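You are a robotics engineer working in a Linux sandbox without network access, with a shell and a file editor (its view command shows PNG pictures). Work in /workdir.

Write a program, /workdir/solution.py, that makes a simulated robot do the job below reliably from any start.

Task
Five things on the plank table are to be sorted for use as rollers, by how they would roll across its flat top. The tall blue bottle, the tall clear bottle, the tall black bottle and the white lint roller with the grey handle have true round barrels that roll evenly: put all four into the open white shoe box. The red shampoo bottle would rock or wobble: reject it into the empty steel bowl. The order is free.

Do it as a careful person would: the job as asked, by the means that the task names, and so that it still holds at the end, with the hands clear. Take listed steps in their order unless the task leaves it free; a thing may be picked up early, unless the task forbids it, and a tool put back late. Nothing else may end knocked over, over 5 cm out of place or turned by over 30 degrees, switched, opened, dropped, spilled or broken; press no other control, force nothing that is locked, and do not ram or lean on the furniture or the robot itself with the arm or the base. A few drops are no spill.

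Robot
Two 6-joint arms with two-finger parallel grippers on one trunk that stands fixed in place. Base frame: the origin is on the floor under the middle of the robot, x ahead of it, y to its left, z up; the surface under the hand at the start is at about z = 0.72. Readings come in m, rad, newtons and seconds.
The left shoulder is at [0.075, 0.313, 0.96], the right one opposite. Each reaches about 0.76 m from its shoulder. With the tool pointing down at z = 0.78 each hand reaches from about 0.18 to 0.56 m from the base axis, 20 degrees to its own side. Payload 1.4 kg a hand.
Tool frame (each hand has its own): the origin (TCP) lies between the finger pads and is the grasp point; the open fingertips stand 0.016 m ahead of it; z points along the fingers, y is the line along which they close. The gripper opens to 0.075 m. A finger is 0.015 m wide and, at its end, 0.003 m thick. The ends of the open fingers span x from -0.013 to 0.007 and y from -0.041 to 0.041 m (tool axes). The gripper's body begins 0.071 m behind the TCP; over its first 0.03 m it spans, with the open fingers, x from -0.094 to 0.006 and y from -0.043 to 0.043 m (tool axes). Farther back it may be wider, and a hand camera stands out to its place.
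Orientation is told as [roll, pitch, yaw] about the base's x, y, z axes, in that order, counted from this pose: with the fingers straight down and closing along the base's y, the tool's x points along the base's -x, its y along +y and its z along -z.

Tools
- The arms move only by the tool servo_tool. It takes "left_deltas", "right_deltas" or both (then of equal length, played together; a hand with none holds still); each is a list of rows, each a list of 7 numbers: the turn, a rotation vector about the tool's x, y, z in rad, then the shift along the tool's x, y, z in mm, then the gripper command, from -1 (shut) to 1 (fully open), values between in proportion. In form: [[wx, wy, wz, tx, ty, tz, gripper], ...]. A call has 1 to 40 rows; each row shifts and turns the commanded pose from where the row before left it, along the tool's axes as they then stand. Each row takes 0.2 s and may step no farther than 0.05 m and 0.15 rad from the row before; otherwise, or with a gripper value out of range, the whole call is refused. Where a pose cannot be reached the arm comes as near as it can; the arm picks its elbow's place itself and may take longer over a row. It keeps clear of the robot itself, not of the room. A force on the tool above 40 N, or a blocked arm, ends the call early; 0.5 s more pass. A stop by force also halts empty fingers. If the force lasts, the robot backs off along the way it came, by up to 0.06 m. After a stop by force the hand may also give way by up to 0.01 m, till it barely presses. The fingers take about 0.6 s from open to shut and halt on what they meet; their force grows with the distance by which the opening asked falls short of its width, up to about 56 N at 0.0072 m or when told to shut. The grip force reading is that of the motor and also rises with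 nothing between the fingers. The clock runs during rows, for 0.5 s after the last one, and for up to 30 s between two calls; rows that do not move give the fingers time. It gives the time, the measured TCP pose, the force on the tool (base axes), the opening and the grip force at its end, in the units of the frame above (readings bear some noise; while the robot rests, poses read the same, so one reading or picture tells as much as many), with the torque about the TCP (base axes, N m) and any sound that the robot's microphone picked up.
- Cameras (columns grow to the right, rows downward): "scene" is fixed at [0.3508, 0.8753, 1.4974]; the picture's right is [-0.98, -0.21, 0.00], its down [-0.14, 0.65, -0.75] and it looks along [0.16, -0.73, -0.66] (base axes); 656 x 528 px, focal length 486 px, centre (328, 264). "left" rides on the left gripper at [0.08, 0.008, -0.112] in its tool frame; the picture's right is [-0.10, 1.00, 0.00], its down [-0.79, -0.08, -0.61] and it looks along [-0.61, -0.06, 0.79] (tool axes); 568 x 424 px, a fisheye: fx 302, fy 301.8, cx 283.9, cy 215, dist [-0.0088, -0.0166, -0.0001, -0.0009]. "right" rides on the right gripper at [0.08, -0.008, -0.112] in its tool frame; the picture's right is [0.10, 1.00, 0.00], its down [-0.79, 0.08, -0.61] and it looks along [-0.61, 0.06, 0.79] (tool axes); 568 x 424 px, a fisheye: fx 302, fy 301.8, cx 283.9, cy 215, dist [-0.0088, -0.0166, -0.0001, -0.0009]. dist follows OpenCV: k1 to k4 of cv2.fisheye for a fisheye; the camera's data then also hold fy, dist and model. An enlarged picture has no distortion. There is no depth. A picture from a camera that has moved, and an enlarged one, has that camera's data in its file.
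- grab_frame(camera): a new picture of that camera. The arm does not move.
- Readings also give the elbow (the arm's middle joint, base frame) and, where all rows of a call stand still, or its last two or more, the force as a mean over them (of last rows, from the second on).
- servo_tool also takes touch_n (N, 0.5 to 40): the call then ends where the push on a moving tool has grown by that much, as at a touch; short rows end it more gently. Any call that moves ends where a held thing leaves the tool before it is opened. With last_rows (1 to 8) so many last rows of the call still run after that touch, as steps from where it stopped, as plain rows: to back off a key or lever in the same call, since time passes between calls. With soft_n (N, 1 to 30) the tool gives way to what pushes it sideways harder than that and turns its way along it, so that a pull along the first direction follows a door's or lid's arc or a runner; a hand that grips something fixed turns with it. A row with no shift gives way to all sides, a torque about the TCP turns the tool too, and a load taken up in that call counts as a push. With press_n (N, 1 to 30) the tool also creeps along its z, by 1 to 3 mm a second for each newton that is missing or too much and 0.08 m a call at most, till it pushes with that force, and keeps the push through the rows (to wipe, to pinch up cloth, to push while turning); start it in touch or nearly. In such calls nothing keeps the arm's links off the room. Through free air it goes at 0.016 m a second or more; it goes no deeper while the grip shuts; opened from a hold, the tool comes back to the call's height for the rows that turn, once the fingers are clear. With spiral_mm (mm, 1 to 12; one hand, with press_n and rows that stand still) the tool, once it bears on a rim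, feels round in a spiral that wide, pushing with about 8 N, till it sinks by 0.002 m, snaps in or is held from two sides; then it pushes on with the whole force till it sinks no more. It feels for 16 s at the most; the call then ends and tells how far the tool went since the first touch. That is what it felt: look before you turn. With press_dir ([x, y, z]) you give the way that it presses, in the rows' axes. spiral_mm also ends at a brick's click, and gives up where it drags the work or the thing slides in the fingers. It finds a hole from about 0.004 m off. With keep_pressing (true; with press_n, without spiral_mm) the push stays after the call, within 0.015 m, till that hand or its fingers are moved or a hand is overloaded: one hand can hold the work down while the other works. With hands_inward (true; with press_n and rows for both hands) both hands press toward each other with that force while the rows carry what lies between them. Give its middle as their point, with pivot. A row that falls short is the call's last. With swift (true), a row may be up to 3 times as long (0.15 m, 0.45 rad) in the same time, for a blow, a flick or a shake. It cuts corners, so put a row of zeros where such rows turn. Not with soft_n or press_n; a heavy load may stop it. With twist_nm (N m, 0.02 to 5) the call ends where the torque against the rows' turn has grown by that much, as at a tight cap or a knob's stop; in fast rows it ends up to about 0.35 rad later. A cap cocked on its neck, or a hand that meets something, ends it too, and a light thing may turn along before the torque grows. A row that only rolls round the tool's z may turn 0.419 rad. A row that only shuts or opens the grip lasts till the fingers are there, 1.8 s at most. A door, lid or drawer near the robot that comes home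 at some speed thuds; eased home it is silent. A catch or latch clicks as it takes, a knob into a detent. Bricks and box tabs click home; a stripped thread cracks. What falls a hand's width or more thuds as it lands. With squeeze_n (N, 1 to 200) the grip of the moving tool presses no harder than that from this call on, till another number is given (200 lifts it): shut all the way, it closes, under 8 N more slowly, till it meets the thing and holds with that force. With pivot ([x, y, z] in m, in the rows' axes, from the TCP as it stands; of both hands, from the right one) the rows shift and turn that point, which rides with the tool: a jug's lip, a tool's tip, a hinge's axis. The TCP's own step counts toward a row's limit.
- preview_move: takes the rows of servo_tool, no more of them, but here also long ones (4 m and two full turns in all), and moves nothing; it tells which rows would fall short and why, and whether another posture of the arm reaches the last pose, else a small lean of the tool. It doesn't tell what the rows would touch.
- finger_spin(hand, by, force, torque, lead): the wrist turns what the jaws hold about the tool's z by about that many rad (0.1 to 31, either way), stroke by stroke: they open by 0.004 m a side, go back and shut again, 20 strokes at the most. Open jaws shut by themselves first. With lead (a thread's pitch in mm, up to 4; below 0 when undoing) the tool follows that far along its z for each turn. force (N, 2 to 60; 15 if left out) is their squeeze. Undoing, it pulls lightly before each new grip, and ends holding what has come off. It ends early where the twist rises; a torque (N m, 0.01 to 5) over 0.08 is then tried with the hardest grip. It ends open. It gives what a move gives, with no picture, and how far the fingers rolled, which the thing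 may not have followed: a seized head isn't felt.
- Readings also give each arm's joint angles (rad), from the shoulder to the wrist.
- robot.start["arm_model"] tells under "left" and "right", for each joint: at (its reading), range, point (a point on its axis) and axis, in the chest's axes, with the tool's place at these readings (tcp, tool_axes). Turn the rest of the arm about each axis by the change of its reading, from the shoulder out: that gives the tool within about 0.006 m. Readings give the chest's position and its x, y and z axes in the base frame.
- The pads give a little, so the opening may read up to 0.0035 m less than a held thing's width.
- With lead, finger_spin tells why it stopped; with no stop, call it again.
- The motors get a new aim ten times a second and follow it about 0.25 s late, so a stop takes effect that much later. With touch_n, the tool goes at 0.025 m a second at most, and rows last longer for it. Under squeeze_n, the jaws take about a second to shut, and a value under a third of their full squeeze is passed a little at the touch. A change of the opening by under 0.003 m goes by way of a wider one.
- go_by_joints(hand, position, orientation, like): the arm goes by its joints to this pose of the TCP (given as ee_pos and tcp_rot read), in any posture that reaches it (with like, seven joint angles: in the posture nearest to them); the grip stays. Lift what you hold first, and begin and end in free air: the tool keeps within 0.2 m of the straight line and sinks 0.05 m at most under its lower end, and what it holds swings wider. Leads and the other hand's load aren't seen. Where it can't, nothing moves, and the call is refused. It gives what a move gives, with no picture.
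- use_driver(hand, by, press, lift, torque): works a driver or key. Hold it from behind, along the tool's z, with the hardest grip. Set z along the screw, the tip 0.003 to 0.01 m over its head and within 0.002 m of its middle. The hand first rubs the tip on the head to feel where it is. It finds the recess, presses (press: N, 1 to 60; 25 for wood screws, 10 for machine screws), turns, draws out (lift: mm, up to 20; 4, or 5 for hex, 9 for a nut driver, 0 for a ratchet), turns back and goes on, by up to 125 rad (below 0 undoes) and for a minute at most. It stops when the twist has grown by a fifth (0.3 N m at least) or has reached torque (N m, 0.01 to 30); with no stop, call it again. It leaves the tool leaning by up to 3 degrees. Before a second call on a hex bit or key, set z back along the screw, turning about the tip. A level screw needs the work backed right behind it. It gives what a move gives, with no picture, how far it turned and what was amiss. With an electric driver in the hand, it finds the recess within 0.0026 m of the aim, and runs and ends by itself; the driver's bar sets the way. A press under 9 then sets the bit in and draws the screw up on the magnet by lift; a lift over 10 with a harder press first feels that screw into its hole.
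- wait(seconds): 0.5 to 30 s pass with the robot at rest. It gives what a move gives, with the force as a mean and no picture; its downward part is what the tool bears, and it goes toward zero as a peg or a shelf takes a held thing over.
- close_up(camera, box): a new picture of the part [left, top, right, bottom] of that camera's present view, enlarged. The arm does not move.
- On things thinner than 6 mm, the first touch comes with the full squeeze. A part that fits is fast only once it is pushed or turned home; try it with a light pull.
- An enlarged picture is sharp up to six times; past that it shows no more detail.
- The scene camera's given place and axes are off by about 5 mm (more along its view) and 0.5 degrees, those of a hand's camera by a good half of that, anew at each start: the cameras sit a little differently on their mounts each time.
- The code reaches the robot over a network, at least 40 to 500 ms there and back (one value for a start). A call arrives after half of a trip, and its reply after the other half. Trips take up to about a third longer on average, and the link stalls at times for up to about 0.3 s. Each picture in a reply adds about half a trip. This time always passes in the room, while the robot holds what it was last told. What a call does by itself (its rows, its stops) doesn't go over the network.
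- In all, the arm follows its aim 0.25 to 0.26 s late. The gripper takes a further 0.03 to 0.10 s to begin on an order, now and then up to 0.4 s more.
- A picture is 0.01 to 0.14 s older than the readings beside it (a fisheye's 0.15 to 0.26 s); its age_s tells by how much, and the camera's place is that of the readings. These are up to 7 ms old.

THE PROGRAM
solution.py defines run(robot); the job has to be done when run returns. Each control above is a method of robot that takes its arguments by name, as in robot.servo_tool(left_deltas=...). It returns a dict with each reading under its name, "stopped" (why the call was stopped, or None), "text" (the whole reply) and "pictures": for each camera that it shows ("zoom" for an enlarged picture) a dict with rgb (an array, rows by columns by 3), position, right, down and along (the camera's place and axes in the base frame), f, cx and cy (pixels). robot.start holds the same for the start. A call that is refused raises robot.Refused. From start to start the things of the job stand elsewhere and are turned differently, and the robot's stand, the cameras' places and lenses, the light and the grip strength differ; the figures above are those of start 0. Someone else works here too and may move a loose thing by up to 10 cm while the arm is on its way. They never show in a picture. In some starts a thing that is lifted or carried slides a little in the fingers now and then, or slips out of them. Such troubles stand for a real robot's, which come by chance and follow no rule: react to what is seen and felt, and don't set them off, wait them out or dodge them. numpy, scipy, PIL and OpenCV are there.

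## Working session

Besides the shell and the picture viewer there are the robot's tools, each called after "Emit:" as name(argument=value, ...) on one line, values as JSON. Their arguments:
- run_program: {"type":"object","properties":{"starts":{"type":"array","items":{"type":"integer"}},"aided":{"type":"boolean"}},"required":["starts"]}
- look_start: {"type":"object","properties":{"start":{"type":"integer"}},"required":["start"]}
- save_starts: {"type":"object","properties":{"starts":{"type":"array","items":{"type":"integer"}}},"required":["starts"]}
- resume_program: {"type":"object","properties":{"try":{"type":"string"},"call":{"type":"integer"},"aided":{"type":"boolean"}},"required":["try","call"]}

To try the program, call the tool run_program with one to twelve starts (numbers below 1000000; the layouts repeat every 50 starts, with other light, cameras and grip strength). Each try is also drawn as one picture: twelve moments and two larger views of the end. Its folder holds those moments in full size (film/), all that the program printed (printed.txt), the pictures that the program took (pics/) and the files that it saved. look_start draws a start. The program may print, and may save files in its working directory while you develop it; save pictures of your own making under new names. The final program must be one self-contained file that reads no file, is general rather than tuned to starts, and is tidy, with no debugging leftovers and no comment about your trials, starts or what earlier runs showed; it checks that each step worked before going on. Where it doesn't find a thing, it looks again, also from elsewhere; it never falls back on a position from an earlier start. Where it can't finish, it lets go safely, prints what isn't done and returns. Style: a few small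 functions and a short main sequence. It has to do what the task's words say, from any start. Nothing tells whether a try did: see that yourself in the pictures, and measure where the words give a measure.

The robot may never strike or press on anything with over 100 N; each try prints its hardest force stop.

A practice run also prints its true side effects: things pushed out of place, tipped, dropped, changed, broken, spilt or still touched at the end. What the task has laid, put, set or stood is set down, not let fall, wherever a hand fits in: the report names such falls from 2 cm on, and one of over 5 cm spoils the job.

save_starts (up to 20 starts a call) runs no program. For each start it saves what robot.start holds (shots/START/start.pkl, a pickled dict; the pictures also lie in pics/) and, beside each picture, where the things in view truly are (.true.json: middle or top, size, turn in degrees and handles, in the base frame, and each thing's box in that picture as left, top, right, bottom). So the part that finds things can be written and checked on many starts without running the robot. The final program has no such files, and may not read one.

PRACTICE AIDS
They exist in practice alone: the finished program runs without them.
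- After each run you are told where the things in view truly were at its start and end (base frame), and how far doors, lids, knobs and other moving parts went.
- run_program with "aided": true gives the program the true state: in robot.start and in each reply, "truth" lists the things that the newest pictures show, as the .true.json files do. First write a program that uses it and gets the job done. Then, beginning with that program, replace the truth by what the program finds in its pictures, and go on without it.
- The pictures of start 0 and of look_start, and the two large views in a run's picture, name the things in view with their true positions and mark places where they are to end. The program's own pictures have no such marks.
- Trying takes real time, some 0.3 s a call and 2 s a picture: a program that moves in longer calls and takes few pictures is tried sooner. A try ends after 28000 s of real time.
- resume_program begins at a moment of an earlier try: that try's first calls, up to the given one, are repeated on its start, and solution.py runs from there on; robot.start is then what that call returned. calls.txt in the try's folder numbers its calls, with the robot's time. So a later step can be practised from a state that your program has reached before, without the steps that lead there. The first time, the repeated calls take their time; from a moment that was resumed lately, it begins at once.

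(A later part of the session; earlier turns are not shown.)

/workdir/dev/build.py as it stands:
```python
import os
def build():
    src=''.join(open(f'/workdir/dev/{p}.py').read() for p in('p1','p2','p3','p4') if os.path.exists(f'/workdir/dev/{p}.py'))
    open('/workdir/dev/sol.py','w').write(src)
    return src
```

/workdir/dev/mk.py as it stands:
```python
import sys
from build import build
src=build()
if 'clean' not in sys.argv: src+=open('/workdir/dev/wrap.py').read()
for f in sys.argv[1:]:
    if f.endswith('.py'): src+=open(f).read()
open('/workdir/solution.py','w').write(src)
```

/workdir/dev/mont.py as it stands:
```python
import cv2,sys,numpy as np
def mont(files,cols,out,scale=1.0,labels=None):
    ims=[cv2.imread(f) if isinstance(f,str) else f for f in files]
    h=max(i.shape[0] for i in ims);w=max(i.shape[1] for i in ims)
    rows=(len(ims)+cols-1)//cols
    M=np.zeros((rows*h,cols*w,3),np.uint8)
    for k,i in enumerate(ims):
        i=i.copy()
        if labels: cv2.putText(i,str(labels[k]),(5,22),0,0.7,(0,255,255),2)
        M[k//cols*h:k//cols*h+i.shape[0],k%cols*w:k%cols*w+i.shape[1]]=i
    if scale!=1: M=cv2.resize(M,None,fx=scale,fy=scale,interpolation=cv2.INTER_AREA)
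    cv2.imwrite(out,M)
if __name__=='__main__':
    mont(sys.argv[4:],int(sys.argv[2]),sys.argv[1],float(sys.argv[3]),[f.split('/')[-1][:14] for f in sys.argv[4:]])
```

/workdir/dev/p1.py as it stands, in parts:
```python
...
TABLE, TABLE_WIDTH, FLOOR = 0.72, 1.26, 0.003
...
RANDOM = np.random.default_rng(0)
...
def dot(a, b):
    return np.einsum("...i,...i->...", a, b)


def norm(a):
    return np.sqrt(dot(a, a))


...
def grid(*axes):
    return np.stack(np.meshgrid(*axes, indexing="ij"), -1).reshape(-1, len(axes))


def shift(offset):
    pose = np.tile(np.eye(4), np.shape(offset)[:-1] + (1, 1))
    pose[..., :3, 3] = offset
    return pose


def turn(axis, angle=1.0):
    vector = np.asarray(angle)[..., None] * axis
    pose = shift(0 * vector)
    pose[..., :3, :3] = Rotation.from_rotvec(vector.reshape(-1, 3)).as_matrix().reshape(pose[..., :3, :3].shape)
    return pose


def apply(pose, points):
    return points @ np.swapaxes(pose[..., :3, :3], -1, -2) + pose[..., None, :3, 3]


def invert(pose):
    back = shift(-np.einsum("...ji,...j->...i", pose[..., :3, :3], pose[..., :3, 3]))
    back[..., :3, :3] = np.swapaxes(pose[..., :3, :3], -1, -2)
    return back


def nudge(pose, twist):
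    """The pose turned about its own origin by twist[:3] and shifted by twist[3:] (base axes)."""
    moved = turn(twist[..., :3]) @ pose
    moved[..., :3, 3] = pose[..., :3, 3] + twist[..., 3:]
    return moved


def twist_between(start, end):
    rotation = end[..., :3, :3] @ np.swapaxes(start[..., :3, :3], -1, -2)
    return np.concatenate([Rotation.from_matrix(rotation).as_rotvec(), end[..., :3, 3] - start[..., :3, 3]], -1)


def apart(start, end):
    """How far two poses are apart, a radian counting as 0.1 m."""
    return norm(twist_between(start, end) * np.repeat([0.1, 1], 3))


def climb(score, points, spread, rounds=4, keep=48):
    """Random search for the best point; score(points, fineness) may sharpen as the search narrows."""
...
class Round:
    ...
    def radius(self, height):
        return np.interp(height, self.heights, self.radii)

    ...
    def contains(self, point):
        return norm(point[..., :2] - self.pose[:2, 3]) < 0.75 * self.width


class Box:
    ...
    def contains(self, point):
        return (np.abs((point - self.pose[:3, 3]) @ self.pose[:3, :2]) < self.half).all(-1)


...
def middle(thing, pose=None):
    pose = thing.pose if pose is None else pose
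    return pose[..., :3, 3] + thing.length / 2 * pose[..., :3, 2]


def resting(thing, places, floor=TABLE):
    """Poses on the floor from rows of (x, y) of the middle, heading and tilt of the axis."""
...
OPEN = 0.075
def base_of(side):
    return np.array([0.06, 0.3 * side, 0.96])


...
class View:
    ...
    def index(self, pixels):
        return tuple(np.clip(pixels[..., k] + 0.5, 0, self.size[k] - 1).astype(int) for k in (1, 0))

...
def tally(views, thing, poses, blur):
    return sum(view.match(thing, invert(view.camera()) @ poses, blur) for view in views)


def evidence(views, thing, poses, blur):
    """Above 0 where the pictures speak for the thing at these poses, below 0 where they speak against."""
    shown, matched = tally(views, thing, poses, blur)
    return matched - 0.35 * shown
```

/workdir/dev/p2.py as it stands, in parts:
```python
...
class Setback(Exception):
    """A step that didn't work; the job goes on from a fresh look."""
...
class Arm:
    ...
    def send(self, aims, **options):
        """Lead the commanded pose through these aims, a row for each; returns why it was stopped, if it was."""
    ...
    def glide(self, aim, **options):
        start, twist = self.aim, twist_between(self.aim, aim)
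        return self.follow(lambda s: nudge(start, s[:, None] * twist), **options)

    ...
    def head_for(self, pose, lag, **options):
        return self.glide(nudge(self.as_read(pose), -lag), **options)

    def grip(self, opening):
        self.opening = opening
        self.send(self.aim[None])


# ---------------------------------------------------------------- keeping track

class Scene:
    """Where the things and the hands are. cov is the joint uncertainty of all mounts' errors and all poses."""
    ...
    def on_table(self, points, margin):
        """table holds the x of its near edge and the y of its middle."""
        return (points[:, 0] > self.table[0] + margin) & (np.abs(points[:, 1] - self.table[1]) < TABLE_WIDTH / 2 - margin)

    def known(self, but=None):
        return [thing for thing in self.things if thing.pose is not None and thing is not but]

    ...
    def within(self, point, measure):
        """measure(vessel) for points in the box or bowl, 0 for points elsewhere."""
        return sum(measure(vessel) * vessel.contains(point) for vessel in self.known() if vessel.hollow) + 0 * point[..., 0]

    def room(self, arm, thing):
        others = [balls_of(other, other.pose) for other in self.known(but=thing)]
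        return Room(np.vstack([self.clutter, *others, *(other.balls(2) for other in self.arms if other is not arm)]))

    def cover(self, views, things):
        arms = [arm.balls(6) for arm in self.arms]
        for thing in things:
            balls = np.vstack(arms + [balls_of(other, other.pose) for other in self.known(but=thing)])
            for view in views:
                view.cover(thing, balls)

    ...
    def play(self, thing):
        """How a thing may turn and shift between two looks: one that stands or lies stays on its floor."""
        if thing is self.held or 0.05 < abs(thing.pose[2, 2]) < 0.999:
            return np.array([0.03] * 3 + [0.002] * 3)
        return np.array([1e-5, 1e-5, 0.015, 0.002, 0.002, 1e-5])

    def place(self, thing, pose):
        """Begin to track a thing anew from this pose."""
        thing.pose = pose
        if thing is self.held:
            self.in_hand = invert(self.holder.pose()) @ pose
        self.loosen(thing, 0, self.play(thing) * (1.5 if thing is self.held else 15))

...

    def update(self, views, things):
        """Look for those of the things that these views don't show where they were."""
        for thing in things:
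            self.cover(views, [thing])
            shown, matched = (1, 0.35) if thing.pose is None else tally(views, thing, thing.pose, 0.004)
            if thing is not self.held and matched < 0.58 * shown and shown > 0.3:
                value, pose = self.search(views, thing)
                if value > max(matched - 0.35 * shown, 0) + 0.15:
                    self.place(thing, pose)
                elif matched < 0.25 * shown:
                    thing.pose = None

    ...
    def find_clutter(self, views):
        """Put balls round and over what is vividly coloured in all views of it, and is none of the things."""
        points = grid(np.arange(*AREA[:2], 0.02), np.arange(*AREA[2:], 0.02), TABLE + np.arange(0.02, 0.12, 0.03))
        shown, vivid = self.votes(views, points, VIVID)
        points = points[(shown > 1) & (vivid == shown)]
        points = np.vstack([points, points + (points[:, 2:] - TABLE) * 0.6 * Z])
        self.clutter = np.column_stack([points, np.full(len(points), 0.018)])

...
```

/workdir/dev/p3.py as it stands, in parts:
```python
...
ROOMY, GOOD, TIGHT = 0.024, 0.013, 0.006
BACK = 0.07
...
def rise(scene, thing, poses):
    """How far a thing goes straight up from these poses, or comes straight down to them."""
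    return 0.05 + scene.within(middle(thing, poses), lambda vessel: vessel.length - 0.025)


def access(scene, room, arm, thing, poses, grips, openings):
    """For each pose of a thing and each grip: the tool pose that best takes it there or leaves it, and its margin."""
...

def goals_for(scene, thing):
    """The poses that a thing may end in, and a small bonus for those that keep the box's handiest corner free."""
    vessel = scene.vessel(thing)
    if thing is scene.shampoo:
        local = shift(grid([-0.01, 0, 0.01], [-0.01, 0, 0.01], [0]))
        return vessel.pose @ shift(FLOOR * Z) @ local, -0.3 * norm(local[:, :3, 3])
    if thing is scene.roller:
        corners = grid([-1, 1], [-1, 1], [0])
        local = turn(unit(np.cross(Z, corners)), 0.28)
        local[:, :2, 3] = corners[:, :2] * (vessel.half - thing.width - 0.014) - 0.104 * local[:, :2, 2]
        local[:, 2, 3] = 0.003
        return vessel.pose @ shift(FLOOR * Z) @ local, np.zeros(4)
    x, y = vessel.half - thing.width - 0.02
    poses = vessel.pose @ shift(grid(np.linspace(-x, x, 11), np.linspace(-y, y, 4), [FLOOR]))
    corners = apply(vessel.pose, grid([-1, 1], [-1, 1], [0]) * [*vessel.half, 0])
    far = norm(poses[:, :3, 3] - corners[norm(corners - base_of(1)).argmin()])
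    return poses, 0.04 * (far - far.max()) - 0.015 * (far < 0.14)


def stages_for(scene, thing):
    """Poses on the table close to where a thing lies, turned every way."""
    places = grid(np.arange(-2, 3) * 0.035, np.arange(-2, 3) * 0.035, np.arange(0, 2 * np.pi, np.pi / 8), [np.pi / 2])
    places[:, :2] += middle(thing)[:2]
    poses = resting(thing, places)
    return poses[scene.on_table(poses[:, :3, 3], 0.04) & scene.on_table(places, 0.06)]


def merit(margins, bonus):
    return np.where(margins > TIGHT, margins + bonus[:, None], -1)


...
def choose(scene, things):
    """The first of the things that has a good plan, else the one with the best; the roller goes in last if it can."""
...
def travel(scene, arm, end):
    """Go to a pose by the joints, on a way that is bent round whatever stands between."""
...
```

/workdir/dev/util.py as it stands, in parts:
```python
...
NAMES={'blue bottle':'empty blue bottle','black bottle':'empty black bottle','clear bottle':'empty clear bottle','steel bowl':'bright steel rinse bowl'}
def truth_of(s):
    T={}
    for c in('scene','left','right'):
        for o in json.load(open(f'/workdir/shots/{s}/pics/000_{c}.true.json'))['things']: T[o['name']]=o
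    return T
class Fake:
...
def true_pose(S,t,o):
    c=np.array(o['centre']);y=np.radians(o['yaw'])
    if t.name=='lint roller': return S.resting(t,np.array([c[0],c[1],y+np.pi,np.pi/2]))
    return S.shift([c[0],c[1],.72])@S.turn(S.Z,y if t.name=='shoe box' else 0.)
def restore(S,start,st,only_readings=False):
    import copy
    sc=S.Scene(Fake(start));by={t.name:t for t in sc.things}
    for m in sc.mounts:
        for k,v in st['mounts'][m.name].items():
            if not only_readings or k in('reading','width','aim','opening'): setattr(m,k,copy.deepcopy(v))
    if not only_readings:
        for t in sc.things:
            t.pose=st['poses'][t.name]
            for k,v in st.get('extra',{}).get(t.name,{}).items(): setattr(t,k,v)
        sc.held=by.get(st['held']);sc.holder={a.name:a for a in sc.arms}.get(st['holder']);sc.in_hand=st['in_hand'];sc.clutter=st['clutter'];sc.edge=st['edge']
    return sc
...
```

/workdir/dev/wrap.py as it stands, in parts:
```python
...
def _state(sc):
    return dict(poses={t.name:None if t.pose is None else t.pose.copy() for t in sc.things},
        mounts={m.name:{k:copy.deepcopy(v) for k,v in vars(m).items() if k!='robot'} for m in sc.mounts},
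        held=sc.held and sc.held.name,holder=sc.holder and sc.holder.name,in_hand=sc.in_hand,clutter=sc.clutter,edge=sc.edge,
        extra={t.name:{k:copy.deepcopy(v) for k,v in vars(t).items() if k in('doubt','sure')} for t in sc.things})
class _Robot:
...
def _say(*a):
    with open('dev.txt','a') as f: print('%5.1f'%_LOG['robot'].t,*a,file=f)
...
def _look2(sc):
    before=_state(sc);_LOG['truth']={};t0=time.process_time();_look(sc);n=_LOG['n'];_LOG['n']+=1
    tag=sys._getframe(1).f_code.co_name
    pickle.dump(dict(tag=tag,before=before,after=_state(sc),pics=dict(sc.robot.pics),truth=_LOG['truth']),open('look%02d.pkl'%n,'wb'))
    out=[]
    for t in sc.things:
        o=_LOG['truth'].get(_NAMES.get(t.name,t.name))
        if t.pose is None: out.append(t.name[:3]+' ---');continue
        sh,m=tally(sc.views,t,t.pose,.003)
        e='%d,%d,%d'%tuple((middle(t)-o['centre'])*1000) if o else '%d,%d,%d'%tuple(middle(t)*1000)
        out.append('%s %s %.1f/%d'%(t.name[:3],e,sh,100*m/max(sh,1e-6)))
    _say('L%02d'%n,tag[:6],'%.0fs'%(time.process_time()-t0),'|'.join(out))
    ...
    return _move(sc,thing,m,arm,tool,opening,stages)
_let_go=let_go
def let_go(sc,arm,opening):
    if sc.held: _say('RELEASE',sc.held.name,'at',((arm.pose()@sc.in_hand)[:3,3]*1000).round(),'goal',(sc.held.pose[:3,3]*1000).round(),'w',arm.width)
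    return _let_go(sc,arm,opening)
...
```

```bash
cd /workdir/dev; python3 - <<'E'
s=open('p2.py').read()
s=s.replace('''    def update(self, views, things):
        """Look for those of the things that these views don't show where they were."""
        for thing in things:
            self.cover(views, [thing])
            shown''','''    def follow_loose(self, views, thing):
        """Take a pose close by for a thing if that fits clearly better."""
        def score(draws, fineness):
            return evidence(views, thing, nudge(thing.pose, draws * spread), 0.006 * fineness) - 0.01 * dot(draws, draws)

        spread = 5 * self.play(thing)
        best = climb(score, RANDOM.normal(size=(400, 6)), 0.4 * np.eye(6), 3, 16)
        if score(best, 0.5) > score(0 * best, 0.5) + 0.08:
            self.place(thing, nudge(thing.pose, best * spread))

    def update(self, views, things):
        """Look for those of the things that these views don't show where they were."""
        for thing in (thing for thing in things if thing is not self.held):
            self.cover(views, [thing])
            if thing.pose is not None:
                self.follow_loose(views, thing)
            shown''').replace("if thing is not self.held and matched < 0.58","if matched < 0.58")
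open('p2.py','w').write(s)

s=open('p3.py').read()
s=s.replace("return 0.05 + scene.within(middle(thing, poses), lambda vessel: vessel.length - 0.025)","return 0.06 + scene.within(middle(thing, poses), lambda vessel: vessel.length - 0.025)")
a=s.index('def goals_for');b=s.index('def merit')
s=s[:a]+'''def goals_for(scene, thing):
    """The poses that a thing may end in, and a small bonus for those that keep the box's handiest corner free."""
    vessel = scene.vessel(thing)
    if vessel.pose is None:
        raise Setback(f"the {vessel.name} is out of sight")
    if thing is scene.shampoo:
        spots = grid([-0.01, 0, 0.01], [-0.01, 0, 0.01], [FLOOR])
        return vessel.pose @ shift(spots), -0.3 * norm(spots[:, :2])
    x, y = vessel.half - thing.width - 0.018
    poses = vessel.pose @ shift(grid(np.linspace(-x, x, 11), np.linspace(-y, y, 4), [FLOOR]))
    corners = apply(vessel.pose, grid([-1, 1], [-1, 1], [0]) * [*vessel.half, 0])
    far = norm(poses[:, :3, 3] - corners[norm(corners - base_of(1)).argmin()])
    return poses, (0.04 * (far - far.max()) - 0.015 * (far < 0.14)) * (thing is not scene.roller)


def stages_for(scene, thing):
    """Poses on the table close to where a thing is: lying turned every way, and standing."""
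    near = np.arange(-2, 3)
    places = np.vstack([grid(near * 0.035, near * 0.035, np.arange(0, 2 * np.pi, np.pi / 8), [np.pi / 2]),
                        grid(near * 0.06, near * 0.06, [0], [0])]) + [*middle(thing)[:2], 0, 0]
    poses = resting(thing, places)
    outside = scene.within(places[:, :3], lambda vessel: 1) == 0
    return poses[outside & scene.on_table(poses[:, :3, 3], 0.04) & scene.on_table(places, 0.06)]


'''+s[b:]
open('p3.py','w').write(s)
E
cat > p4.py <<'E'


# ---------------------------------------------------------------- the job

LOOKOUTS = [(0.30, 0.28, 1.10, -0.25, 0.4), (0.40, 0.16, 1.13, -0.1, 0.55), (0.42, 0.38, 1.09, -0.8, 0.5)]
ROUNDS = 18


def go_to_lookout(scene, number):
    x, y, z, heading, lean = LOOKOUTS[number]
    for arm in scene.arms:
        if arm.lookout != number:
            arm.opening = OPEN
            travel(scene, arm, shift([x, y * arm.side, z]) @ turn(Z, heading * arm.side) @ turn(Y, np.pi - lean))
            arm.lookout = number


def survey(scene):
    """Look over the table with the hands clear; from elsewhere too if something is missing."""
    for number in range(len(LOOKOUTS)):
        go_to_lookout(scene, number)
        scene.look()
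        if len(scene.known()) == len(scene.things):
            break
    scene.find_clutter(scene.views)
    go_to_lookout(scene, 0)


def look_again(scene, needed):
    """Look, and give up the step if something has been moved since it was planned."""
    before = {thing: thing.pose for thing in scene.known(but=scene.held)}
    scene.look()
    for thing, pose in before.items():
        if thing is needed if thing.pose is None else apart(pose, thing.pose) > 0.018:
            raise Setback(f"the {thing.name} is not where it was")


def let_go(scene, arm, opening):
    scene.held = None
    arm.grip(opening)
    arm.glide(arm.aim @ shift(-BACK * Z))


def reach_for(scene, arm, thing, grip):
    """Bring the open fingers round a thing. Each pass shows the lag to allow for in the next; the first stops short."""
    lag = np.zeros(6)
    for short, tolerance in ((0.6 * BACK, 0), (0, 0.004), (0, 0.005), (0, 0.008)):
        for back in (BACK, short):
            arm.head_for(thing.pose @ grip @ shift(-back * Z), lag)
        lag = arm.lag()
        if tolerance:
            look_again(scene, thing)
        if apart(arm.pose(), thing.pose @ grip) < tolerance:
            return
    raise Setback(f"the {arm.name} hand doesn't get to the {thing.name}")


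def take(scene, arm, thing, tool, opening):
    grip, arm.opening = invert(thing.pose) @ tool, opening
    travel(scene, arm, tool @ shift(-BACK * Z))
    look_again(scene, thing)
    try:
        reach_for(scene, arm, thing, grip)
        arm.grip(0)
        if abs(arm.width + 0.002 - 2 * thing.radius(grip[2, 3])) > 0.009:
            raise Setback(f"the fingers missed the {thing.name}")
    except Setback:
        let_go(scene, arm, opening)
        raise
    scene.held, scene.holder, scene.in_hand = thing, arm, invert(grip)
    arm.glide(shift(rise(scene, thing, thing.pose) * Z) @ arm.aim)


def set_down(scene, arm, tool, height):
    """Lower the held thing in stages, each making up for the last one's lag; tells whether it got down."""
    def over():
        return arm.pose()[2, 3] - tool()[2, 3]

    for stage, look in ((height - 0.02, False), (0.04, True), (0.016, False), (-0.004, False), (-0.002, False)):
        stopped = over() > stage + 0.006 and arm.head_for(shift(stage * Z) @ tool(), arm.lag(), touch_n=20)
        if look or stopped:
            arm.check_hold()
            look_again(scene, scene.vessel(scene.held))
    return over() < 0.012


def put(scene, arm, thing, opening, targets):
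    """Carry the held thing over the best of the target poses and set it down there."""
    def tool():
        return targets()[0][best] @ spin @ invert(scene.in_hand)

    scene.look()
    poses, bonus = targets()
    tools, margins = access(scene, scene.room(arm, thing), arm, thing, poses, invert(scene.in_hand)[None], [opening])
    best = merit(margins, bonus).argmax()
    if margins[best, 0] <= TIGHT:
        raise Setback(f"there is no room for the {thing.name}")
    spin, height = invert(poses[best]) @ tools[best, 0] @ scene.in_hand, rise(scene, thing, poses[best])
    hover = shift(height * Z) @ tool()
    travel(scene, arm, hover)
    look_again(scene, scene.vessel(thing))
    if apart(hover, shift(height * Z) @ tool()) > 0.03:
        raise Setback(f"the {thing.name} has shifted in the fingers")
    try:
        if not set_down(scene, arm, tool, height):
            raise Setback(f"the {thing.name} doesn't come down")
    except Setback:
        arm.glide(shift((hover[2, 3] - arm.pose()[2, 3]) * Z) @ arm.aim)
        raise
    pose = targets()[0][best] @ spin
    let_go(scene, arm, opening)
    scene.place(thing, pose)


def move(scene, thing, _, arm, tool, opening, stages):
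    """Take a thing to its vessel, or to a handier pose on the table; failing that, back onto the table."""
    spare = stages_for(scene, thing)
    back = spare, -0.1 * apart(spare, thing.pose) + 0.01 * spare[:, 2, 2]
    try:
        take(scene, arm, thing, tool, opening)
        for targets in [lambda: stages or goals_for(scene, thing)] * 4 + [lambda: back] * 3:
            try:
                return put(scene, arm, thing, opening, targets)
            except Setback as setback:
                print(setback)
                arm.check_hold()
        arm.glide(shift((TABLE - middle(thing)[2]) * Z) @ arm.aim, touch_n=20)
        let_go(scene, arm, opening)
    finally:
        if scene.held:
            scene.held = thing.pose = None


def is_done(scene, thing):
    vessel = scene.vessel(thing)
    return thing.pose is not None and vessel.pose is not None and vessel.contains(middle(thing))


def run(robot):
    scene = Scene(robot)
    for rounds_left in range(ROUNDS, -1, -1):
        try:
            survey(scene)
            left = [thing for thing in scene.jobs if not is_done(scene, thing)]
            if not left or not rounds_left:
                break
            move(scene, *choose(scene, [thing for thing in left if thing.pose is not None]))
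        except (Setback, robot.Refused) as setback:
            print(setback)
    left = [thing.name for thing in scene.jobs if not is_done(scene, thing)]
    print("Not done: " + ", ".join(left) if left else "All five things are sorted.")
E
python3 - <<'E'
s=open('/workdir/dev/p2.py').read()
s=s.replace('''        self.send(self.aim[None])
''','''        self.send(self.aim[None])

    def check_hold(self):
        if self.width < 0.012:
            raise Setback(f"the {self.name} hand has lost its load")
''')
open('/workdir/dev/p2.py','w').write(s)
s=open('/workdir/dev/wrap.py').read()
s=s.replace("clutter=sc.clutter,edge=sc.edge,\n        extra={t.name:{k:copy.deepcopy(v) for k,v in vars(t).items() if k in('doubt','sure')} for t in sc.things})","clutter=sc.clutter,table=sc.table,cov=sc.cov.copy(),\n        last={t.name:v for t,v in sc.last_seen.items()})")
s=s.replace("tag=sys._getframe(1).f_code.co_name","tag=sys._getframe(1).f_code.co_name\n    if tag=='look_again': tag=sys._getframe(2).f_code.co_name")
s=s.replace("""        sh,m=tally(sc.views,t,t.pose,.003)""","""        sc.cover(sc.views,[t]);sh,m=tally(sc.views,t,t.pose,.003)""")
s=s.replace("""    if sc.held: _say('RELEASE',sc.held.name,'at',((arm.pose()@sc.in_hand)[:3,3]*1000).round(),'goal',(sc.held.pose[:3,3]*1000).round(),'w',arm.width)""","""    if sc.held: P=arm.pose()@sc.in_hand;_say('RELEASE',sc.held.name,'at',(P[:3,3]*1000).round(),'tilt %.1f'%np.degrees(np.arccos(P[2,2])),'w',arm.width)""")
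s=s.replace("_let_go=let_go","""_reach_for=reach_for
def reach_for(sc,arm,thing,grip):
    _reach_for(sc,arm,thing,grip);g=thing.pose@grip
    _say('GRASP off',(1000*(invert(g)@arm.pose())[:3,3]).round(1),'rot %.0f'%(1000*norm(twist_between(g,arm.pose())[:3])))
_let_go=let_go""")
open('/workdir/dev/wrap.py','w').write(s)
s=open('/workdir/dev/util.py').read()
s=s.replace("""            for k,v in st.get('extra',{}).get(t.name,{}).items(): setattr(t,k,v)\n""","").replace("sc.edge=st['edge']","sc.table=st['table'];sc.cov=st['cov'].copy();sc.last_seen={by[k]:v for k,v in st['last'].items()}")
open('/workdir/dev/util.py','w').write(s)
E
cat t9.py
```

```text
from util import *
from build import build;build()
import sol as S
from scipy.spatial.transform import Rotation as Rot
def true_pose(t,o):
    c=np.array(o['centre']);y=np.radians(o['yaw'])
    if t.name=='lint roller': return S.resting(t,np.array([c[0],c[1],y+np.pi,np.pi/2]))
    return S.shift([c[0],c[1],.72])@S.turn(S.Z,y if t.name=='shoe box' else 0.)
def park(side): return S.shift([.3,.28*side,1.1])@S.turn(S.Z,-.25*side)@S.turn(S.Y,np.pi-.4)
def setup(s):
    d=pickle.load(open(f'/workdir/shots/{s}/start.pkl','rb'));T=truth_of(s)
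    sc=S.Scene(Fake(d))
    for a in sc.arms: a.reading=park(a.side)
    for t in sc.things: t.pose=true_pose(t,T[NAMES.get(t.name,t.name)])
    sc.edge=min(S.middle(t)[0] for t in sc.things)
    b=sc.box.pose[:3,3]
    sc.clutter=np.array([[b[0]+.043,b[1]+.42,z,.045] for z in(.76,.8,.84)]+[[b[0]+.09+dx,b[1]-.35+dy,.76,.025] for dx in np.arange(-.04,.05,.02) for dy in np.arange(-.07,.08,.02)])
    return sc
def do(sc,t,plan):
    m,arm,tool,op,st=plan
    grip=S.invert(t.pose)@tool
    goals,bonus=S.goals_for(sc,t) if st is None else st
    tools,mm=S.access(sc,sc.room(arm,t),arm,t,goals,grip[None],[op]);mm=mm[:,0]
    k=np.argmax(S.merit(mm[:,None],bonus)[:,0] if st is None else np.minimum(mm,bonus));t.pose=goals[k]
    g=np.degrees(np.arctan2(-grip[2,2],-grip[2,0]))%360
    loc=(t.pose[:3,3]-sc.vessel(t).pose[:3,3])*1000
    return '%s %s g%d %2d/%2d%s'%(t.name[:3],arm.name[0],round(g if g<300 else g-360),m*1000,mm[k]*1000,'(%d,%d)'%tuple(loc[:2]) if st is None else ' T')
if __name__=='__main__':
  for s in eval(sys.argv[1]):
    sc=setup(s);t0=time.time();out=[]
    todo=sc.bottles+[sc.shampoo]
    while todo:
        plans=[S.plan_for(sc,t) for t in todo]
        k=int(np.argmax([p[0] for p in plans]));t=todo.pop(k)
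        out.append(do(sc,t,plans[k]))
    for k in range(3):
        p=S.plan_for(sc,sc.roller);out.append(do(sc,sc.roller,p))
        if p[4] is None: break
    print('%2d %2ds'%(s,time.time()-t0),' | '.join(out),flush=True)
```

```bash
cd /workdir/dev; cat > t9.py <<'E'
from util import *
from build import build;build()
import sol as S
def park(side): return S.shift([.3,.28*side,1.1])@S.turn(S.Z,-.25*side)@S.turn(S.Y,np.pi-.4)
def setup(s):
    d=pickle.load(open(f'/workdir/shots/{s}/start.pkl','rb'));T=truth_of(s)
    sc=S.Scene(Fake(d))
    for a in sc.arms: a.reading=park(a.side)
    for t in sc.things: t.pose=true_pose(S,t,T[NAMES.get(t.name,t.name)])
    b=sc.box.pose[:3,3];sc.table=(b[0]-.26,b[1]-.045)
    sc.clutter=np.array([[b[0]+.043,b[1]+.42,z,.045] for z in(.76,.8,.84)]+[[b[0]+.09+dx,b[1]-.35+dy,.76,.025] for dx in np.arange(-.04,.05,.02) for dy in np.arange(-.07,.08,.02)])
    return sc
def do(sc,t,m,arm,tool,op,st):
    grip=S.invert(t.pose)@tool
    goals,bonus=S.goals_for(sc,t) if st is None else st
    tools,mm=S.access(sc,sc.room(arm,t),arm,t,goals,grip[None],[op])
    k=S.merit(mm,bonus).argmax();t.pose=goals[k]
    g=np.degrees(np.arctan2(-grip[2,2],-grip[2,0]))%360
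    return '%s %s g%d %2d/%2d%s'%(t.name[:3],arm.name[0],round(g if g<300 else g-360),m*1000,mm[k,0]*1000,'' if st is None else ' T%d'%t.pose[2,2].round())
def play(sc):
    out=[]
    for k in range(10):
        left=[t for t in sc.jobs if not S.is_done(sc,t)]
        if not left: break
        try: out.append(do(sc,*S.choose(sc,left)))
        except S.Setback as e: out.append('FAIL');break
    return ' | '.join(out)
if __name__=='__main__':
  for s in eval(sys.argv[1]):
    t0=time.time();o=play(setup(s))
    print('%2d %2ds'%(s,time.time()-t0),o,flush=True)
E
export OMP_NUM_THREADS=1; timeout 570 python3 t9.py "range(15)" > o1.txt 2>&1 & sleep 1; timeout 570 python3 t9.py "range(15,30)" > o2.txt 2>&1; wait; cat o1.txt o2.txt
```

```text
 0  4s red r g55 23/23 | cle l g25 20/23 | bla l g25 17/23 | blu l g40 10/16 | lin l g170 17/22 T0 | lin l g40 19/19
 1  4s red r g40 22/23 | cle r g10 20/22 | bla l g10 17/23 | blu r g10 14/14 | lin l g155 19/22 T0 | lin l g25 20/20
 2  3s red r g40 23/23 | cle l g10 20/23 | bla l g10 14/20 | blu l g10  0/21 | lin l g170 16/22 T0 | lin l g25 18/18
 3  4s red r g55 23/23 | cle l g25 22/23 | bla l g25 19/23 | blu r g10 15/19 | lin l g-5 19/22 T0 | lin l g25 22/23
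 4  4s red r g55 23/23 | cle r g25 22/23 | bla l g25 19/23 | blu r g25 16/19 | lin l g185 20/22 T0 | lin l g40 22/23
 5  4s red r g55 23/23 | cle l g25 21/23 | bla l g25 18/23 | blu r g-5 14/14 | lin l g170 21/23 T0 | lin l g25 22/23
 6  2s red r g40 23/23 | cle l g25 22/23 | bla l g25 19/23 | blu r g25 16/19 | lin l g155 16/16
 7  3s red r g55 23/23 | cle l g25 22/23 | bla r g10 18/23 | blu l g25 13/18 | lin l g185 19/23 T0 | lin l g40 20/20
 8  4s red r g55 23/23 | cle l g10 19/21 | blu l g10 18/23 | bla l g25  9/14 | lin l g170 19/22 T0 | lin l g25 21/21
 9  4s red r g55 23/23 | cle l g25 21/23 | bla l g25 18/23 | blu r g-5 14/14 | lin l g155 21/22 T0 | lin l g25 22/23
10  4s red r g55 23/23 | cle l g25 22/23 | bla l g25 18/23 | blu r g-5 14/14 | lin l g10 20/22 T0 | lin l g25 22/23
11  4s red r g55 23/23 | cle l g25 14/23 | bla l g25 17/23 | blu r g25 17/18 | lin l g-20  7/22 T0 | lin l g10 19/19
12  4s red r g55 23/23 | cle l g25 22/23 | bla l g25 19/23 | blu r g25 16/19 | lin l g-20 20/23 T0 | lin l g10 23/23
13  4s red r g55 23/23 | bla r g10 22/23 | cle r g10 17/23 | blu l g10 13/18 | lin l g10 19/22 T0 | lin l g25 21/21
14  2s red r g55 23/23 | cle r g10 21/23 | bla l g25 16/21 | blu l g10 14/14 | lin l g10 23/23
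15  4s red r g25 23/23 | cle r g10 21/23 | bla r g10 18/23 | blu r g10 14/14 | lin l g10 18/22 T0 | lin l g25 21/21
16  2s red r g40 23/23 | cle r g25 22/23 | bla l g25 19/23 | blu r g25 16/19 | lin l g40 22/23
17  2s red r g40 23/23 | cle l g25 22/23 | bla l g25 19/23 | blu l g40 16/19 | lin l g10 22/23
18  3s red r g55 23/23 | cle r g10 20/21 | bla l g10 17/23 | blu l g10 17/23 | lin l g25 12/19
19  2s red r g55 23/23 | cle l g10 21/22 | bla l g10 18/23 | blu r g10 14/14 | lin l g25 22/23
20  3s red r g40 23/23 | cle l g10 20/23 | bla r g10 17/18 | blu l g10 17/23 | lin l g155 17/22 T0 | lin l g25 19/19
21  4s red r g55 23/23 | cle l g25 22/23 | bla l g25 18/23 | blu r g-5 14/14 | lin l g140 20/22 T1 | lin l g25 23/23
22  4s red r g55 23/23 | cle l g25 22/23 | bla l g25 19/23 | blu r g25 16/19 | lin l g10 19/22 T0 | lin l g10 22/23
23  3s red r g55 23/23 | cle l g10 20/23 | bla r g10 17/18 | blu l g10 18/23 | lin l g185 17/22 T0 | lin l g10 20/20
24  3s red r g55 23/23 | cle r g10 20/21 | bla l g25 19/23 | blu l g10 17/23 | lin l g-20  9/22 T0 | lin l g10 19/19
25  3s red r g55 23/23 | cle r g10 14/18 | bla r g10 15/19 | blu l g10 13/20 | lin l g170 17/22 T0 | lin l g25 19/19
26  2s red r g55 23/24 | cle l g25 21/23 | bla l g25 18/19 | blu l g25 19/23 | lin l g10 21/21
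27  2s red r g40 23/23 | cle l g25 21/23 | bla l g10 14/20 | blu l g10 -2/19 | lin l g10 19/19
28  3s red r g55 23/23 | cle l g25 13/19 | bla r g10 20/21 | blu l g10 17/23 | lin l g155 17/22 T0 | lin l g25 18/18
29  4s red r g55 23/23 | cle l g25 21/23 | bla l g25 18/23 | blu l g25 18/19 | lin l g155 21/22 T0 | lin l g25 22/23
```

```bash
cd /workdir/dev; python3 mk.py; python3 -c "import sys;sys.path.insert(0,'/workdir');import solution"; python3 -m pyflakes sol.py 2>/dev/null
```

```text
(no output)
```

Emit:
run_program(starts=[2,25,27,11,0,8], aided=true)

```text
start 2: the program ran to its end; ended at 719 s after 367 calls; force stops 0; side effects: none; picture: runs/010_start2/film.png
truly, at the start (base frame, m): lint roller middle [0.566, 0.314, 0.746], turned -5.0 degrees; shoe box middle [0.712, 0.105, 0.778], turned 90.0 degrees; empty black bottle middle [0.531, -0.026, 0.829], turned -86.0 degrees; empty clear bottle middle [0.498, 0.071, 0.819], turned 111.0 degrees; empty blue bottle middle [0.547, 0.227, 0.839], turned 80.0 degrees; red shampoo bottle middle [0.651, -0.106, 0.794], turned 170.0 degrees; bright steel rinse bowl middle [0.581, -0.4, 0.748], turned 121.0 degrees; lid middle [0.531, -0.026, 0.933], turned -86.0 degrees; lid middle [0.498, 0.071, 0.913], turned 111.0 degrees; lid middle [0.547, 0.227, 0.953], turned 80.0 degrees; lid middle [0.651, -0.106, 0.863], turned 170.0 degrees
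truly, at the end (base frame, m): lint roller middle [0.626, -0.003, 0.832], turned 81.0 degrees; shoe box middle [0.686, 0.105, 0.778], turned 88.0 degrees; empty black bottle middle [0.655, 0.128, 0.833], turned -53.0 degrees; empty clear bottle middle [0.669, 0.043, 0.823], turned 123.0 degrees; empty blue bottle middle [0.691, 0.197, 0.843], turned 68.0 degrees; red shampoo bottle middle [0.553, -0.39, 0.798], turned 119.0 degrees; bright steel rinse bowl middle [0.58, -0.399, 0.748], turned 121.0 degrees; lid middle [0.553, -0.39, 0.867], turned 119.0 degrees; lid middle [0.655, 0.128, 0.937], turned -53.0 degrees; lid middle [0.691, 0.197, 0.957], turned 68.0 degrees
truly, parts that move: clothes peg jaw turns from 0 (shut) to 15 (open) degrees: -0 at the start, -0 to -0 on the way, -0 at the end; clothes peg jaw turns from 0 (shut) to 15 (open) degrees: -0 at the start, -0 to -0 on the way, -0 at the end; clothes peg jaw turns from 0 (shut) to 15 (open) degrees: -0 at the start, -0 to -0 on the way, -0 at the end; clothes peg jaw turns from 0 (shut) to 15 (open) degrees: -0 at the start, -0 to -0 on the way, -0 at the end; clothes peg jaw turns from 0 (shut) to 15 (open) degrees: -0 at the start, -0 to -0 on the way, -0 at the end; clothes peg jaw turns from 0 (shut) to 15 (open) degrees: -0 at the start, -0 to -0 on the way, -0 at the end; glass case lid turns from 0 (shut) to 105 (open) degrees: -0 at the start, -0 to -0 on the way, -0 at the end; soap pump slides from 0 (shut) to 13 (open) mm: -0 at the start, -0 to -0 on the way, -0 at the end
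the black bottle is not where it was
the lint roller is not where it was
the red shampoo bottle is not where it was
the black bottle is not where it was
the black bottle is not where it was
the black bottle is not where it was
the black bottle is not where it was
the black bottle is not where it was
the black bottle is not where it was
the black bottle is not where it was
the black bottle is not where it was
All five things are sorted.

start 25: the program ran to its end; ended at 1082 s after 488 calls; force stops 1, the hardest at 40 N; side effects: shoe box was pushed out of place; picture: runs/010_start25/film.png
truly, at the start (base frame, m): lint roller middle [0.599, 0.345, 0.746], turned 9.0 degrees; shoe box middle [0.712, 0.055, 0.778], turned 90.0 degrees; empty black bottle middle [0.555, -0.062, 0.829], turned -6.0 degrees; empty clear bottle middle [0.546, 0.018, 0.819], turned 174.0 degrees; empty blue bottle middle [0.523, 0.126, 0.839], turned -7.0 degrees; red shampoo bottle middle [0.539, -0.167, 0.794], turned -138.0 degrees; bright steel rinse bowl middle [0.554, -0.41, 0.748], turned -90.0 degrees; lid middle [0.555, -0.062, 0.933], turned -7.0 degrees; lid middle [0.539, -0.167, 0.863], turned -138.0 degrees; lid middle [0.546, 0.018, 0.913], turned 174.0 degrees; lid middle [0.523, 0.126, 0.953], turned -7.0 degrees
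truly, at the end (base frame, m): lint roller middle [0.609, 0.156, 0.832], turned -35.0 degrees; shoe box middle [0.621, 0.031, 0.778], turned 80.0 degrees; empty black bottle middle [0.617, -0.012, 0.753], turned -13.0 degrees; empty clear bottle middle [0.559, 0.009, 0.753], turned -19.0 degrees; empty blue bottle middle [0.679, -0.004, 0.753], turned -10.0 degrees; red shampoo bottle middle [0.54, -0.401, 0.798], turned -165.0 degrees; bright steel rinse bowl middle [0.554, -0.41, 0.748], turned -90.0 degrees; lid middle [0.54, -0.401, 0.867], turned -165.0 degrees
truly, parts that move: clothes peg jaw turns from 0 (shut) to 15 (open) degrees: -0 at the start, -0 to -0 on the way, -0 at the end; clothes peg jaw turns from 0 (shut) to 15 (open) degrees: -0 at the start, -0 to -0 on the way, -0 at the end; clothes peg jaw turns from 0 (shut) to 15 (open) degrees: -0 at the start, -0 to -0 on the way, -0 at the end; clothes peg jaw turns from 0 (shut) to 15 (open) degrees: -0 at the start, -0 to -0 on the way, -0 at the end; glass case lid turns from 0 (shut) to 105 (open) degrees: -0 at the start, -0 to -0 on the way, -0 at the end; soap pump slides from 0 (shut) to 13 (open) mm: -0 at the start, -0 to -0 on the way, -0 at the end; stain remover spray trigger turns from 0 (shut) to 20 (open) degrees: -0 at the start, -0 to -0 on the way, -0 at the end; drying time dial turns from -60 (shut) to 60 (open) degrees: -60 at the start, -60 to -60 on the way, -60 at the end
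the black bottle doesn't come down
the black bottle has shifted in the fingers
there is no room for the black bottle
there is no room for the black bottle
there is no room for the black bottle
there is no room for the black bottle
there is no room for the black bottle
the clear bottle is not where it was
stopped in row 5 (left hand): the force on the tool passed its limit at 40 N (the readings are from after the stop); the commanded pose is now the measured one
the black bottle is not where it was
the black bottle is not where it was
the black bottle is not where it was
the lint roller doesn't come down
the lint roller doesn't come down
the lint roller doesn't come down
the lint roller has shifted in the fingers
the black bottle is not where it was
the black bottle is not where it was
All five things are sorted.

start 27: the program ran to its end; ended at 455 s after 200 calls; force stops 0; side effects: none; picture: runs/010_start27/film.png
truly, at the start (base frame, m): lint roller middle [0.501, 0.4, 0.746], turned -83.0 degrees; shoe box middle [0.701, 0.177, 0.778], turned -100.0 degrees; empty black bottle middle [0.517, 0.028, 0.829], turned 171.0 degrees; empty clear bottle middle [0.495, 0.138, 0.819], turned 7.0 degrees; empty blue bottle middle [0.52, 0.229, 0.839], turned 137.0 degrees; red shampoo bottle middle [0.653, -0.054, 0.794], turned 6.0 degrees; bright steel rinse bowl middle [0.589, -0.26, 0.748], turned -178.0 degrees; lid middle [0.517, 0.028, 0.933], turned 171.0 degrees; lid middle [0.495, 0.138, 0.913], turned 7.0 degrees; lid middle [0.52, 0.229, 0.953], turned 137.0 degrees; lid middle [0.653, -0.054, 0.863], turned 6.0 degrees
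truly, at the end (base frame, m): lint roller middle [0.678, 0.298, 0.832], turned -170.0 degrees; shoe box middle [0.701, 0.177, 0.778], turned -100.0 degrees; empty black bottle middle [0.692, 0.201, 0.833], turned 147.0 degrees; empty clear bottle middle [0.669, 0.094, 0.823], turned 10.0 degrees; empty blue bottle middle [0.73, 0.083, 0.843], turned 126.0 degrees; red shampoo bottle middle [0.591, -0.26, 0.798], turned -21.0 degrees; bright steel rinse bowl middle [0.589, -0.26, 0.748], turned -178.0 degrees; lid middle [0.591, -0.26, 0.867], turned -21.0 degrees; lid middle [0.692, 0.201, 0.937], turned 147.0 degrees
truly, parts that move: clothes peg jaw turns from 0 (shut) to 15 (open) degrees: -0 at the start, -0 to -0 on the way, -0 at the end; clothes peg jaw turns from 0 (shut) to 15 (open) degrees: -0 at the start, -0 to -0 on the way, -0 at the end; clothes peg jaw turns from 0 (shut) to 15 (open) degrees: -0 at the start, -0 to -0 on the way, -0 at the end; clothes peg jaw turns from 0 (shut) to 15 (open) degrees: -0 at the start, -0 to -0 on the way, -0 at the end; clothes peg jaw turns from 0 (shut) to 15 (open) degrees: -0 at the start, -0 to -0 on the way, -0 at the end; clothes peg jaw turns from 0 (shut) to 15 (open) degrees: -0 at the start, -0 to -0 on the way, -0 at the end; soap pump slides from 0 (shut) to 13 (open) mm: -0 at the start, -0 to -0 on the way, -0 at the end; glass case lid turns from 0 (shut) to 105 (open) degrees: -0 at the start, -0 to -0 on the way, -0 at the end
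stopped in row 1 (left hand): the held thing left the tool; the commanded pose is now the measured one
the left hand has lost its load
All five things are sorted.

start 11: the program ran to its end; ended at 1954 s after 452 calls; force stops 0; side effects: shoe box tipped; shoe box on the floor; shoe box was pushed out of place; empty bottle is still touched; shoe box was dropped, not set down; picture: runs/010_start11/film.png
truly, at the start (base frame, m): lint roller middle [0.552, 0.335, 0.746], turned -163.0 degrees; shoe box middle [0.662, 0.105, 0.778], turned 90.0 degrees; empty black bottle middle [0.5, -0.007, 0.829], turned 158.0 degrees; empty clear bottle middle [0.52, 0.08, 0.819], turned 90.0 degrees; empty blue bottle middle [0.481, 0.189, 0.839], turned 177.0 degrees; red shampoo bottle middle [0.449, -0.101, 0.794], turned -15.0 degrees; bright steel rinse bowl middle [0.518, -0.396, 0.748], turned -139.0 degrees; lid middle [0.449, -0.101, 0.863], turned -15.0 degrees; lid middle [0.5, -0.007, 0.933], turned 158.0 degrees; lid middle [0.481, 0.189, 0.953], turned 177.0 degrees; green basket middle [0.752, -0.244, 0.751], turned 93.0 degrees; lid middle [0.52, 0.08, 0.913], turned 90.0 degrees
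truly, at the end (base frame, m): lint roller middle [0.549, 0.354, 0.746], turned 174.0 degrees; shoe box middle [0.326, 0.09, 0.155], turned 160.0 degrees; empty black bottle middle [0.147, 0.115, 0.075], turned -123.0 degrees; empty clear bottle middle [0.26, 0.106, 0.031], turned -136.0 degrees; red shampoo bottle middle [0.517, -0.398, 0.798], turned -63.0 degrees; bright steel rinse bowl middle [0.518, -0.396, 0.748], turned -140.0 degrees; lid middle [0.517, -0.398, 0.867], turned -63.0 degrees
truly, parts that move: power strip switch turns from -9 (shut) to 9 (open) degrees: 9 at the start, 9 to 9 on the way, 9 at the end; clothes peg jaw turns from 0 (shut) to 15 (open) degrees: -0 at the start, -0 to -0 on the way, -0 at the end; clothes peg jaw turns from 0 (shut) to 15 (open) degrees: -0 at the start, -0 to -0 on the way, -0 at the end; clothes peg jaw turns from 0 (shut) to 15 (open) degrees: -0 at the start, -0 to -0 on the way, -0 at the end; clothes peg jaw turns from 0 (shut) to 15 (open) degrees: -0 at the start, -0 to -0 on the way, -0 at the end; clothes peg jaw turns from 0 (shut) to 15 (open) degrees: -0 at the start, -0 to -0 on the way, -0 at the end; clothes peg jaw turns from 0 (shut) to 15 (open) degrees: -0 at the start, -0 to -0 on the way, -0 at the end; glass case lid turns from 0 (shut) to 105 (open) degrees: -0 at the start, -0 to -0 on the way, -0 at the end
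the clear bottle doesn't come down
the clear bottle doesn't come down
the clear bottle doesn't come down
the clear bottle doesn't come down
the clear bottle is not where it was
the shoe box is not where it was
there is no room for the black bottle
there is no room for the black bottle
there is no room for the black bottle
the blue bottle is not where it was
there is no room for the black bottle
there is no room for the black bottle
the shoe box is out of sight
the shoe box is out of sight
the shoe box is out of sight
the shoe box is out of sight
the shoe box is out of sight
the shoe box is out of sight
the shoe box is out of sight
the shoe box is out of sight
the shoe box is out of sight
the shoe box is out of sight
the shoe box is out of sight
the shoe box is out of sight
the shoe box is out of sight
Not done: clear bottle, black bottle, blue bottle, lint roller

start 0: the program ran to its end; ended at 1454 s after 571 calls; force stops 0; side effects: none; picture: runs/010_start0/film.png
truly, at the start (base frame, m): lint roller middle [0.546, 0.444, 0.746], turned 110.0 degrees; shoe box middle [0.665, 0.207, 0.778], turned -1.0 degrees; empty black bottle middle [0.524, 0.051, 0.829], turned -89.0 degrees; empty clear bottle middle [0.438, 0.094, 0.819], turned -106.0 degrees; empty blue bottle middle [0.439, 0.249, 0.839], turned -16.0 degrees; red shampoo bottle middle [0.505, -0.085, 0.794], turned 156.0 degrees; bright steel rinse bowl middle [0.512, -0.33, 0.748], turned -27.0 degrees; lid middle [0.505, -0.085, 0.863], turned 156.0 degrees; lid middle [0.439, 0.249, 0.953], turned -16.0 degrees; lid middle [0.524, 0.051, 0.933], turned -89.0 degrees; clothes peg jaw middle [0.758, -0.254, 0.729], turned to -0.0 degrees (shut 0.0, open 15.0); lid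 middle [0.438, 0.094, 0.913], turned -106.0 degrees; clothes peg middle [0.754, -0.247, 0.729], turned 176.0 degrees; green basket middle [0.752, -0.194, 0.751], turned 93.0 degrees; clothes peg jaw middle [0.755, -0.227, 0.729], turned to -0.0 degrees (shut 0.0, open 15.0); clothes peg middle [0.751, -0.22, 0.729], turned -177.0 degrees
truly, at the end (base frame, m): lint roller middle [0.609, 0.255, 0.832], turned 103.0 degrees; shoe box middle [0.714, 0.208, 0.778], turned 1.0 degrees; empty black bottle middle [0.327, 0.032, 0.046], turned -88.0 degrees; empty clear bottle middle [0.741, 0.171, 0.754], turned -112.0 degrees; empty blue bottle middle [0.756, 0.253, 0.843], turned 25.0 degrees; red shampoo bottle middle [0.5, -0.331, 0.798], turned 127.0 degrees; bright steel rinse bowl middle [0.512, -0.33, 0.748], turned -27.0 degrees; lid middle [0.5, -0.331, 0.867], turned 127.0 degrees
truly, parts that move: clothes peg jaw turns from 0 (shut) to 15 (open) degrees: -0 at the start, -0 to -0 on the way, -0 at the end; clothes peg jaw turns from 0 (shut) to 15 (open) degrees: -0 at the start, -0 to -0 on the way, -0 at the end; glass case lid turns from 0 (shut) to 105 (open) degrees: -0 at the start, -0 to -0 on the way, -0 at the end; soap pump slides from 0 (shut) to 13 (open) mm: -0 at the start, -0 to -0 on the way, -0 at the end; clothes peg jaw turns from 0 (shut) to 15 (open) degrees: -0 at the start, -0 to -0 on the way, -0 at the end; drying time dial turns from -60 (shut) to 60 (open) degrees: -60 at the start, -60 to -60 on the way, -60 at the end; clothes peg jaw turns from 0 (shut) to 15 (open) degrees: -0 at the start, -0 to -0 on the way, -0 at the end; clothes peg jaw turns from 0 (shut) to 15 (open) degrees: -0 at the start, -0 to -0 on the way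, -0 at the end
the black bottle has shifted in the fingers
the red shampoo bottle is not where it was
the lint roller is not where it was
nothing that is left can be reached
nothing that is left can be reached
nothing that is left can be reached
nothing that is left can be reached
nothing that is left can be reached
nothing that is left can be reached
nothing that is left can be reached
nothing that is left can be reached
nothing that is left can be reached
nothing that is left can be reached
the red shampoo bottle is not where it was
the red shampoo bottle is not where it was
the red shampoo bottle is not where it was
the red shampoo bottle is not where it was
the red shampoo bottle is not where it was
Not done: black bottle

start 8: the program ran to its end; ended at 1356 s after 548 calls; force stops 2, the hardest at 40 N; side effects: none; picture: runs/010_start8/film.png
truly, at the start (base frame, m): lint roller middle [0.56, 0.395, 0.746], turned 25.0 degrees; shoe box middle [0.712, 0.155, 0.778], turned 90.0 degrees; empty black bottle middle [0.532, 0.025, 0.829], turned -124.0 degrees; empty clear bottle middle [0.543, 0.124, 0.819], turned -38.0 degrees; empty blue bottle middle [0.565, 0.233, 0.839], turned -8.0 degrees; red shampoo bottle middle [0.557, -0.076, 0.794], turned -35.0 degrees; bright steel rinse bowl middle [0.601, -0.298, 0.748], turned -97.0 degrees; lid middle [0.557, -0.076, 0.863], turned -35.0 degrees; lid middle [0.532, 0.025, 0.933], turned -124.0 degrees; lid middle [0.565, 0.233, 0.953], turned -8.0 degrees; green basket middle [0.802, -0.194, 0.751], turned 93.0 degrees
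truly, at the end (base frame, m): lint roller middle [0.657, 0.264, 0.832], turned -76.0 degrees; shoe box middle [0.712, 0.155, 0.778], turned 90.0 degrees; empty clear bottle middle [0.703, 0.091, 0.823], turned -37.0 degrees; empty blue bottle middle [0.726, 0.179, 0.843], turned -19.0 degrees; red shampoo bottle middle [0.601, -0.301, 0.798], turned -62.0 degrees; bright steel rinse bowl middle [0.601, -0.298, 0.748], turned -97.0 degrees; lid middle [0.601, -0.301, 0.867], turned -62.0 degrees; lid middle [0.726, 0.179, 0.957], turned -19.0 degrees
truly, parts that move: clothes peg jaw turns from 0 (shut) to 15 (open) degrees: -0 at the start, -0 to -0 on the way, -0 at the end; clothes peg jaw turns from 0 (shut) to 15 (open) degrees: -0 at the start, -0 to -0 on the way, -0 at the end; clothes peg jaw turns from 0 (shut) to 15 (open) degrees: -0 at the start, -0 to -0 on the way, -0 at the end; clothes peg jaw turns from 0 (shut) to 15 (open) degrees: -0 at the start, -0 to -0 on the way, -0 at the end; clothes peg jaw turns from 0 (shut) to 15 (open) degrees: -0 at the start, -0 to -0 on the way, -0 at the end; soap pump slides from 0 (shut) to 13 (open) mm: -0 at the start, -0 to -0 on the way, -0 at the end; glass case lid turns from 0 (shut) to 105 (open) degrees: -0 at the start, -0 to -0 on the way, -0 at the end; stain remover spray trigger turns from 0 (shut) to 20 (open) degrees: -0 at the start, -0 to -0 on the way, -0 at the end
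the red shampoo bottle is not where it was
the red shampoo bottle is not where it was
the red shampoo bottle is not where it was
stopped in row 2 (left hand): the force on the tool passed its limit at 40 N (the readings are from after the stop); the commanded pose is now the measured one
there is no room for the black bottle
there is no room for the black bottle
the red shampoo bottle is not where it was
the lint roller is not where it was
the red shampoo bottle is not where it was
the red shampoo bottle is not where it was
the red shampoo bottle is not where it was
nothing that is left can be reached
nothing that is left can be reached
nothing that is left can be reached
nothing that is left can be reached
nothing that is left can be reached
nothing that is left can be reached
nothing that is left can be reached
nothing that is left can be reached
nothing that is left can be reached
Not done: black bottle
```

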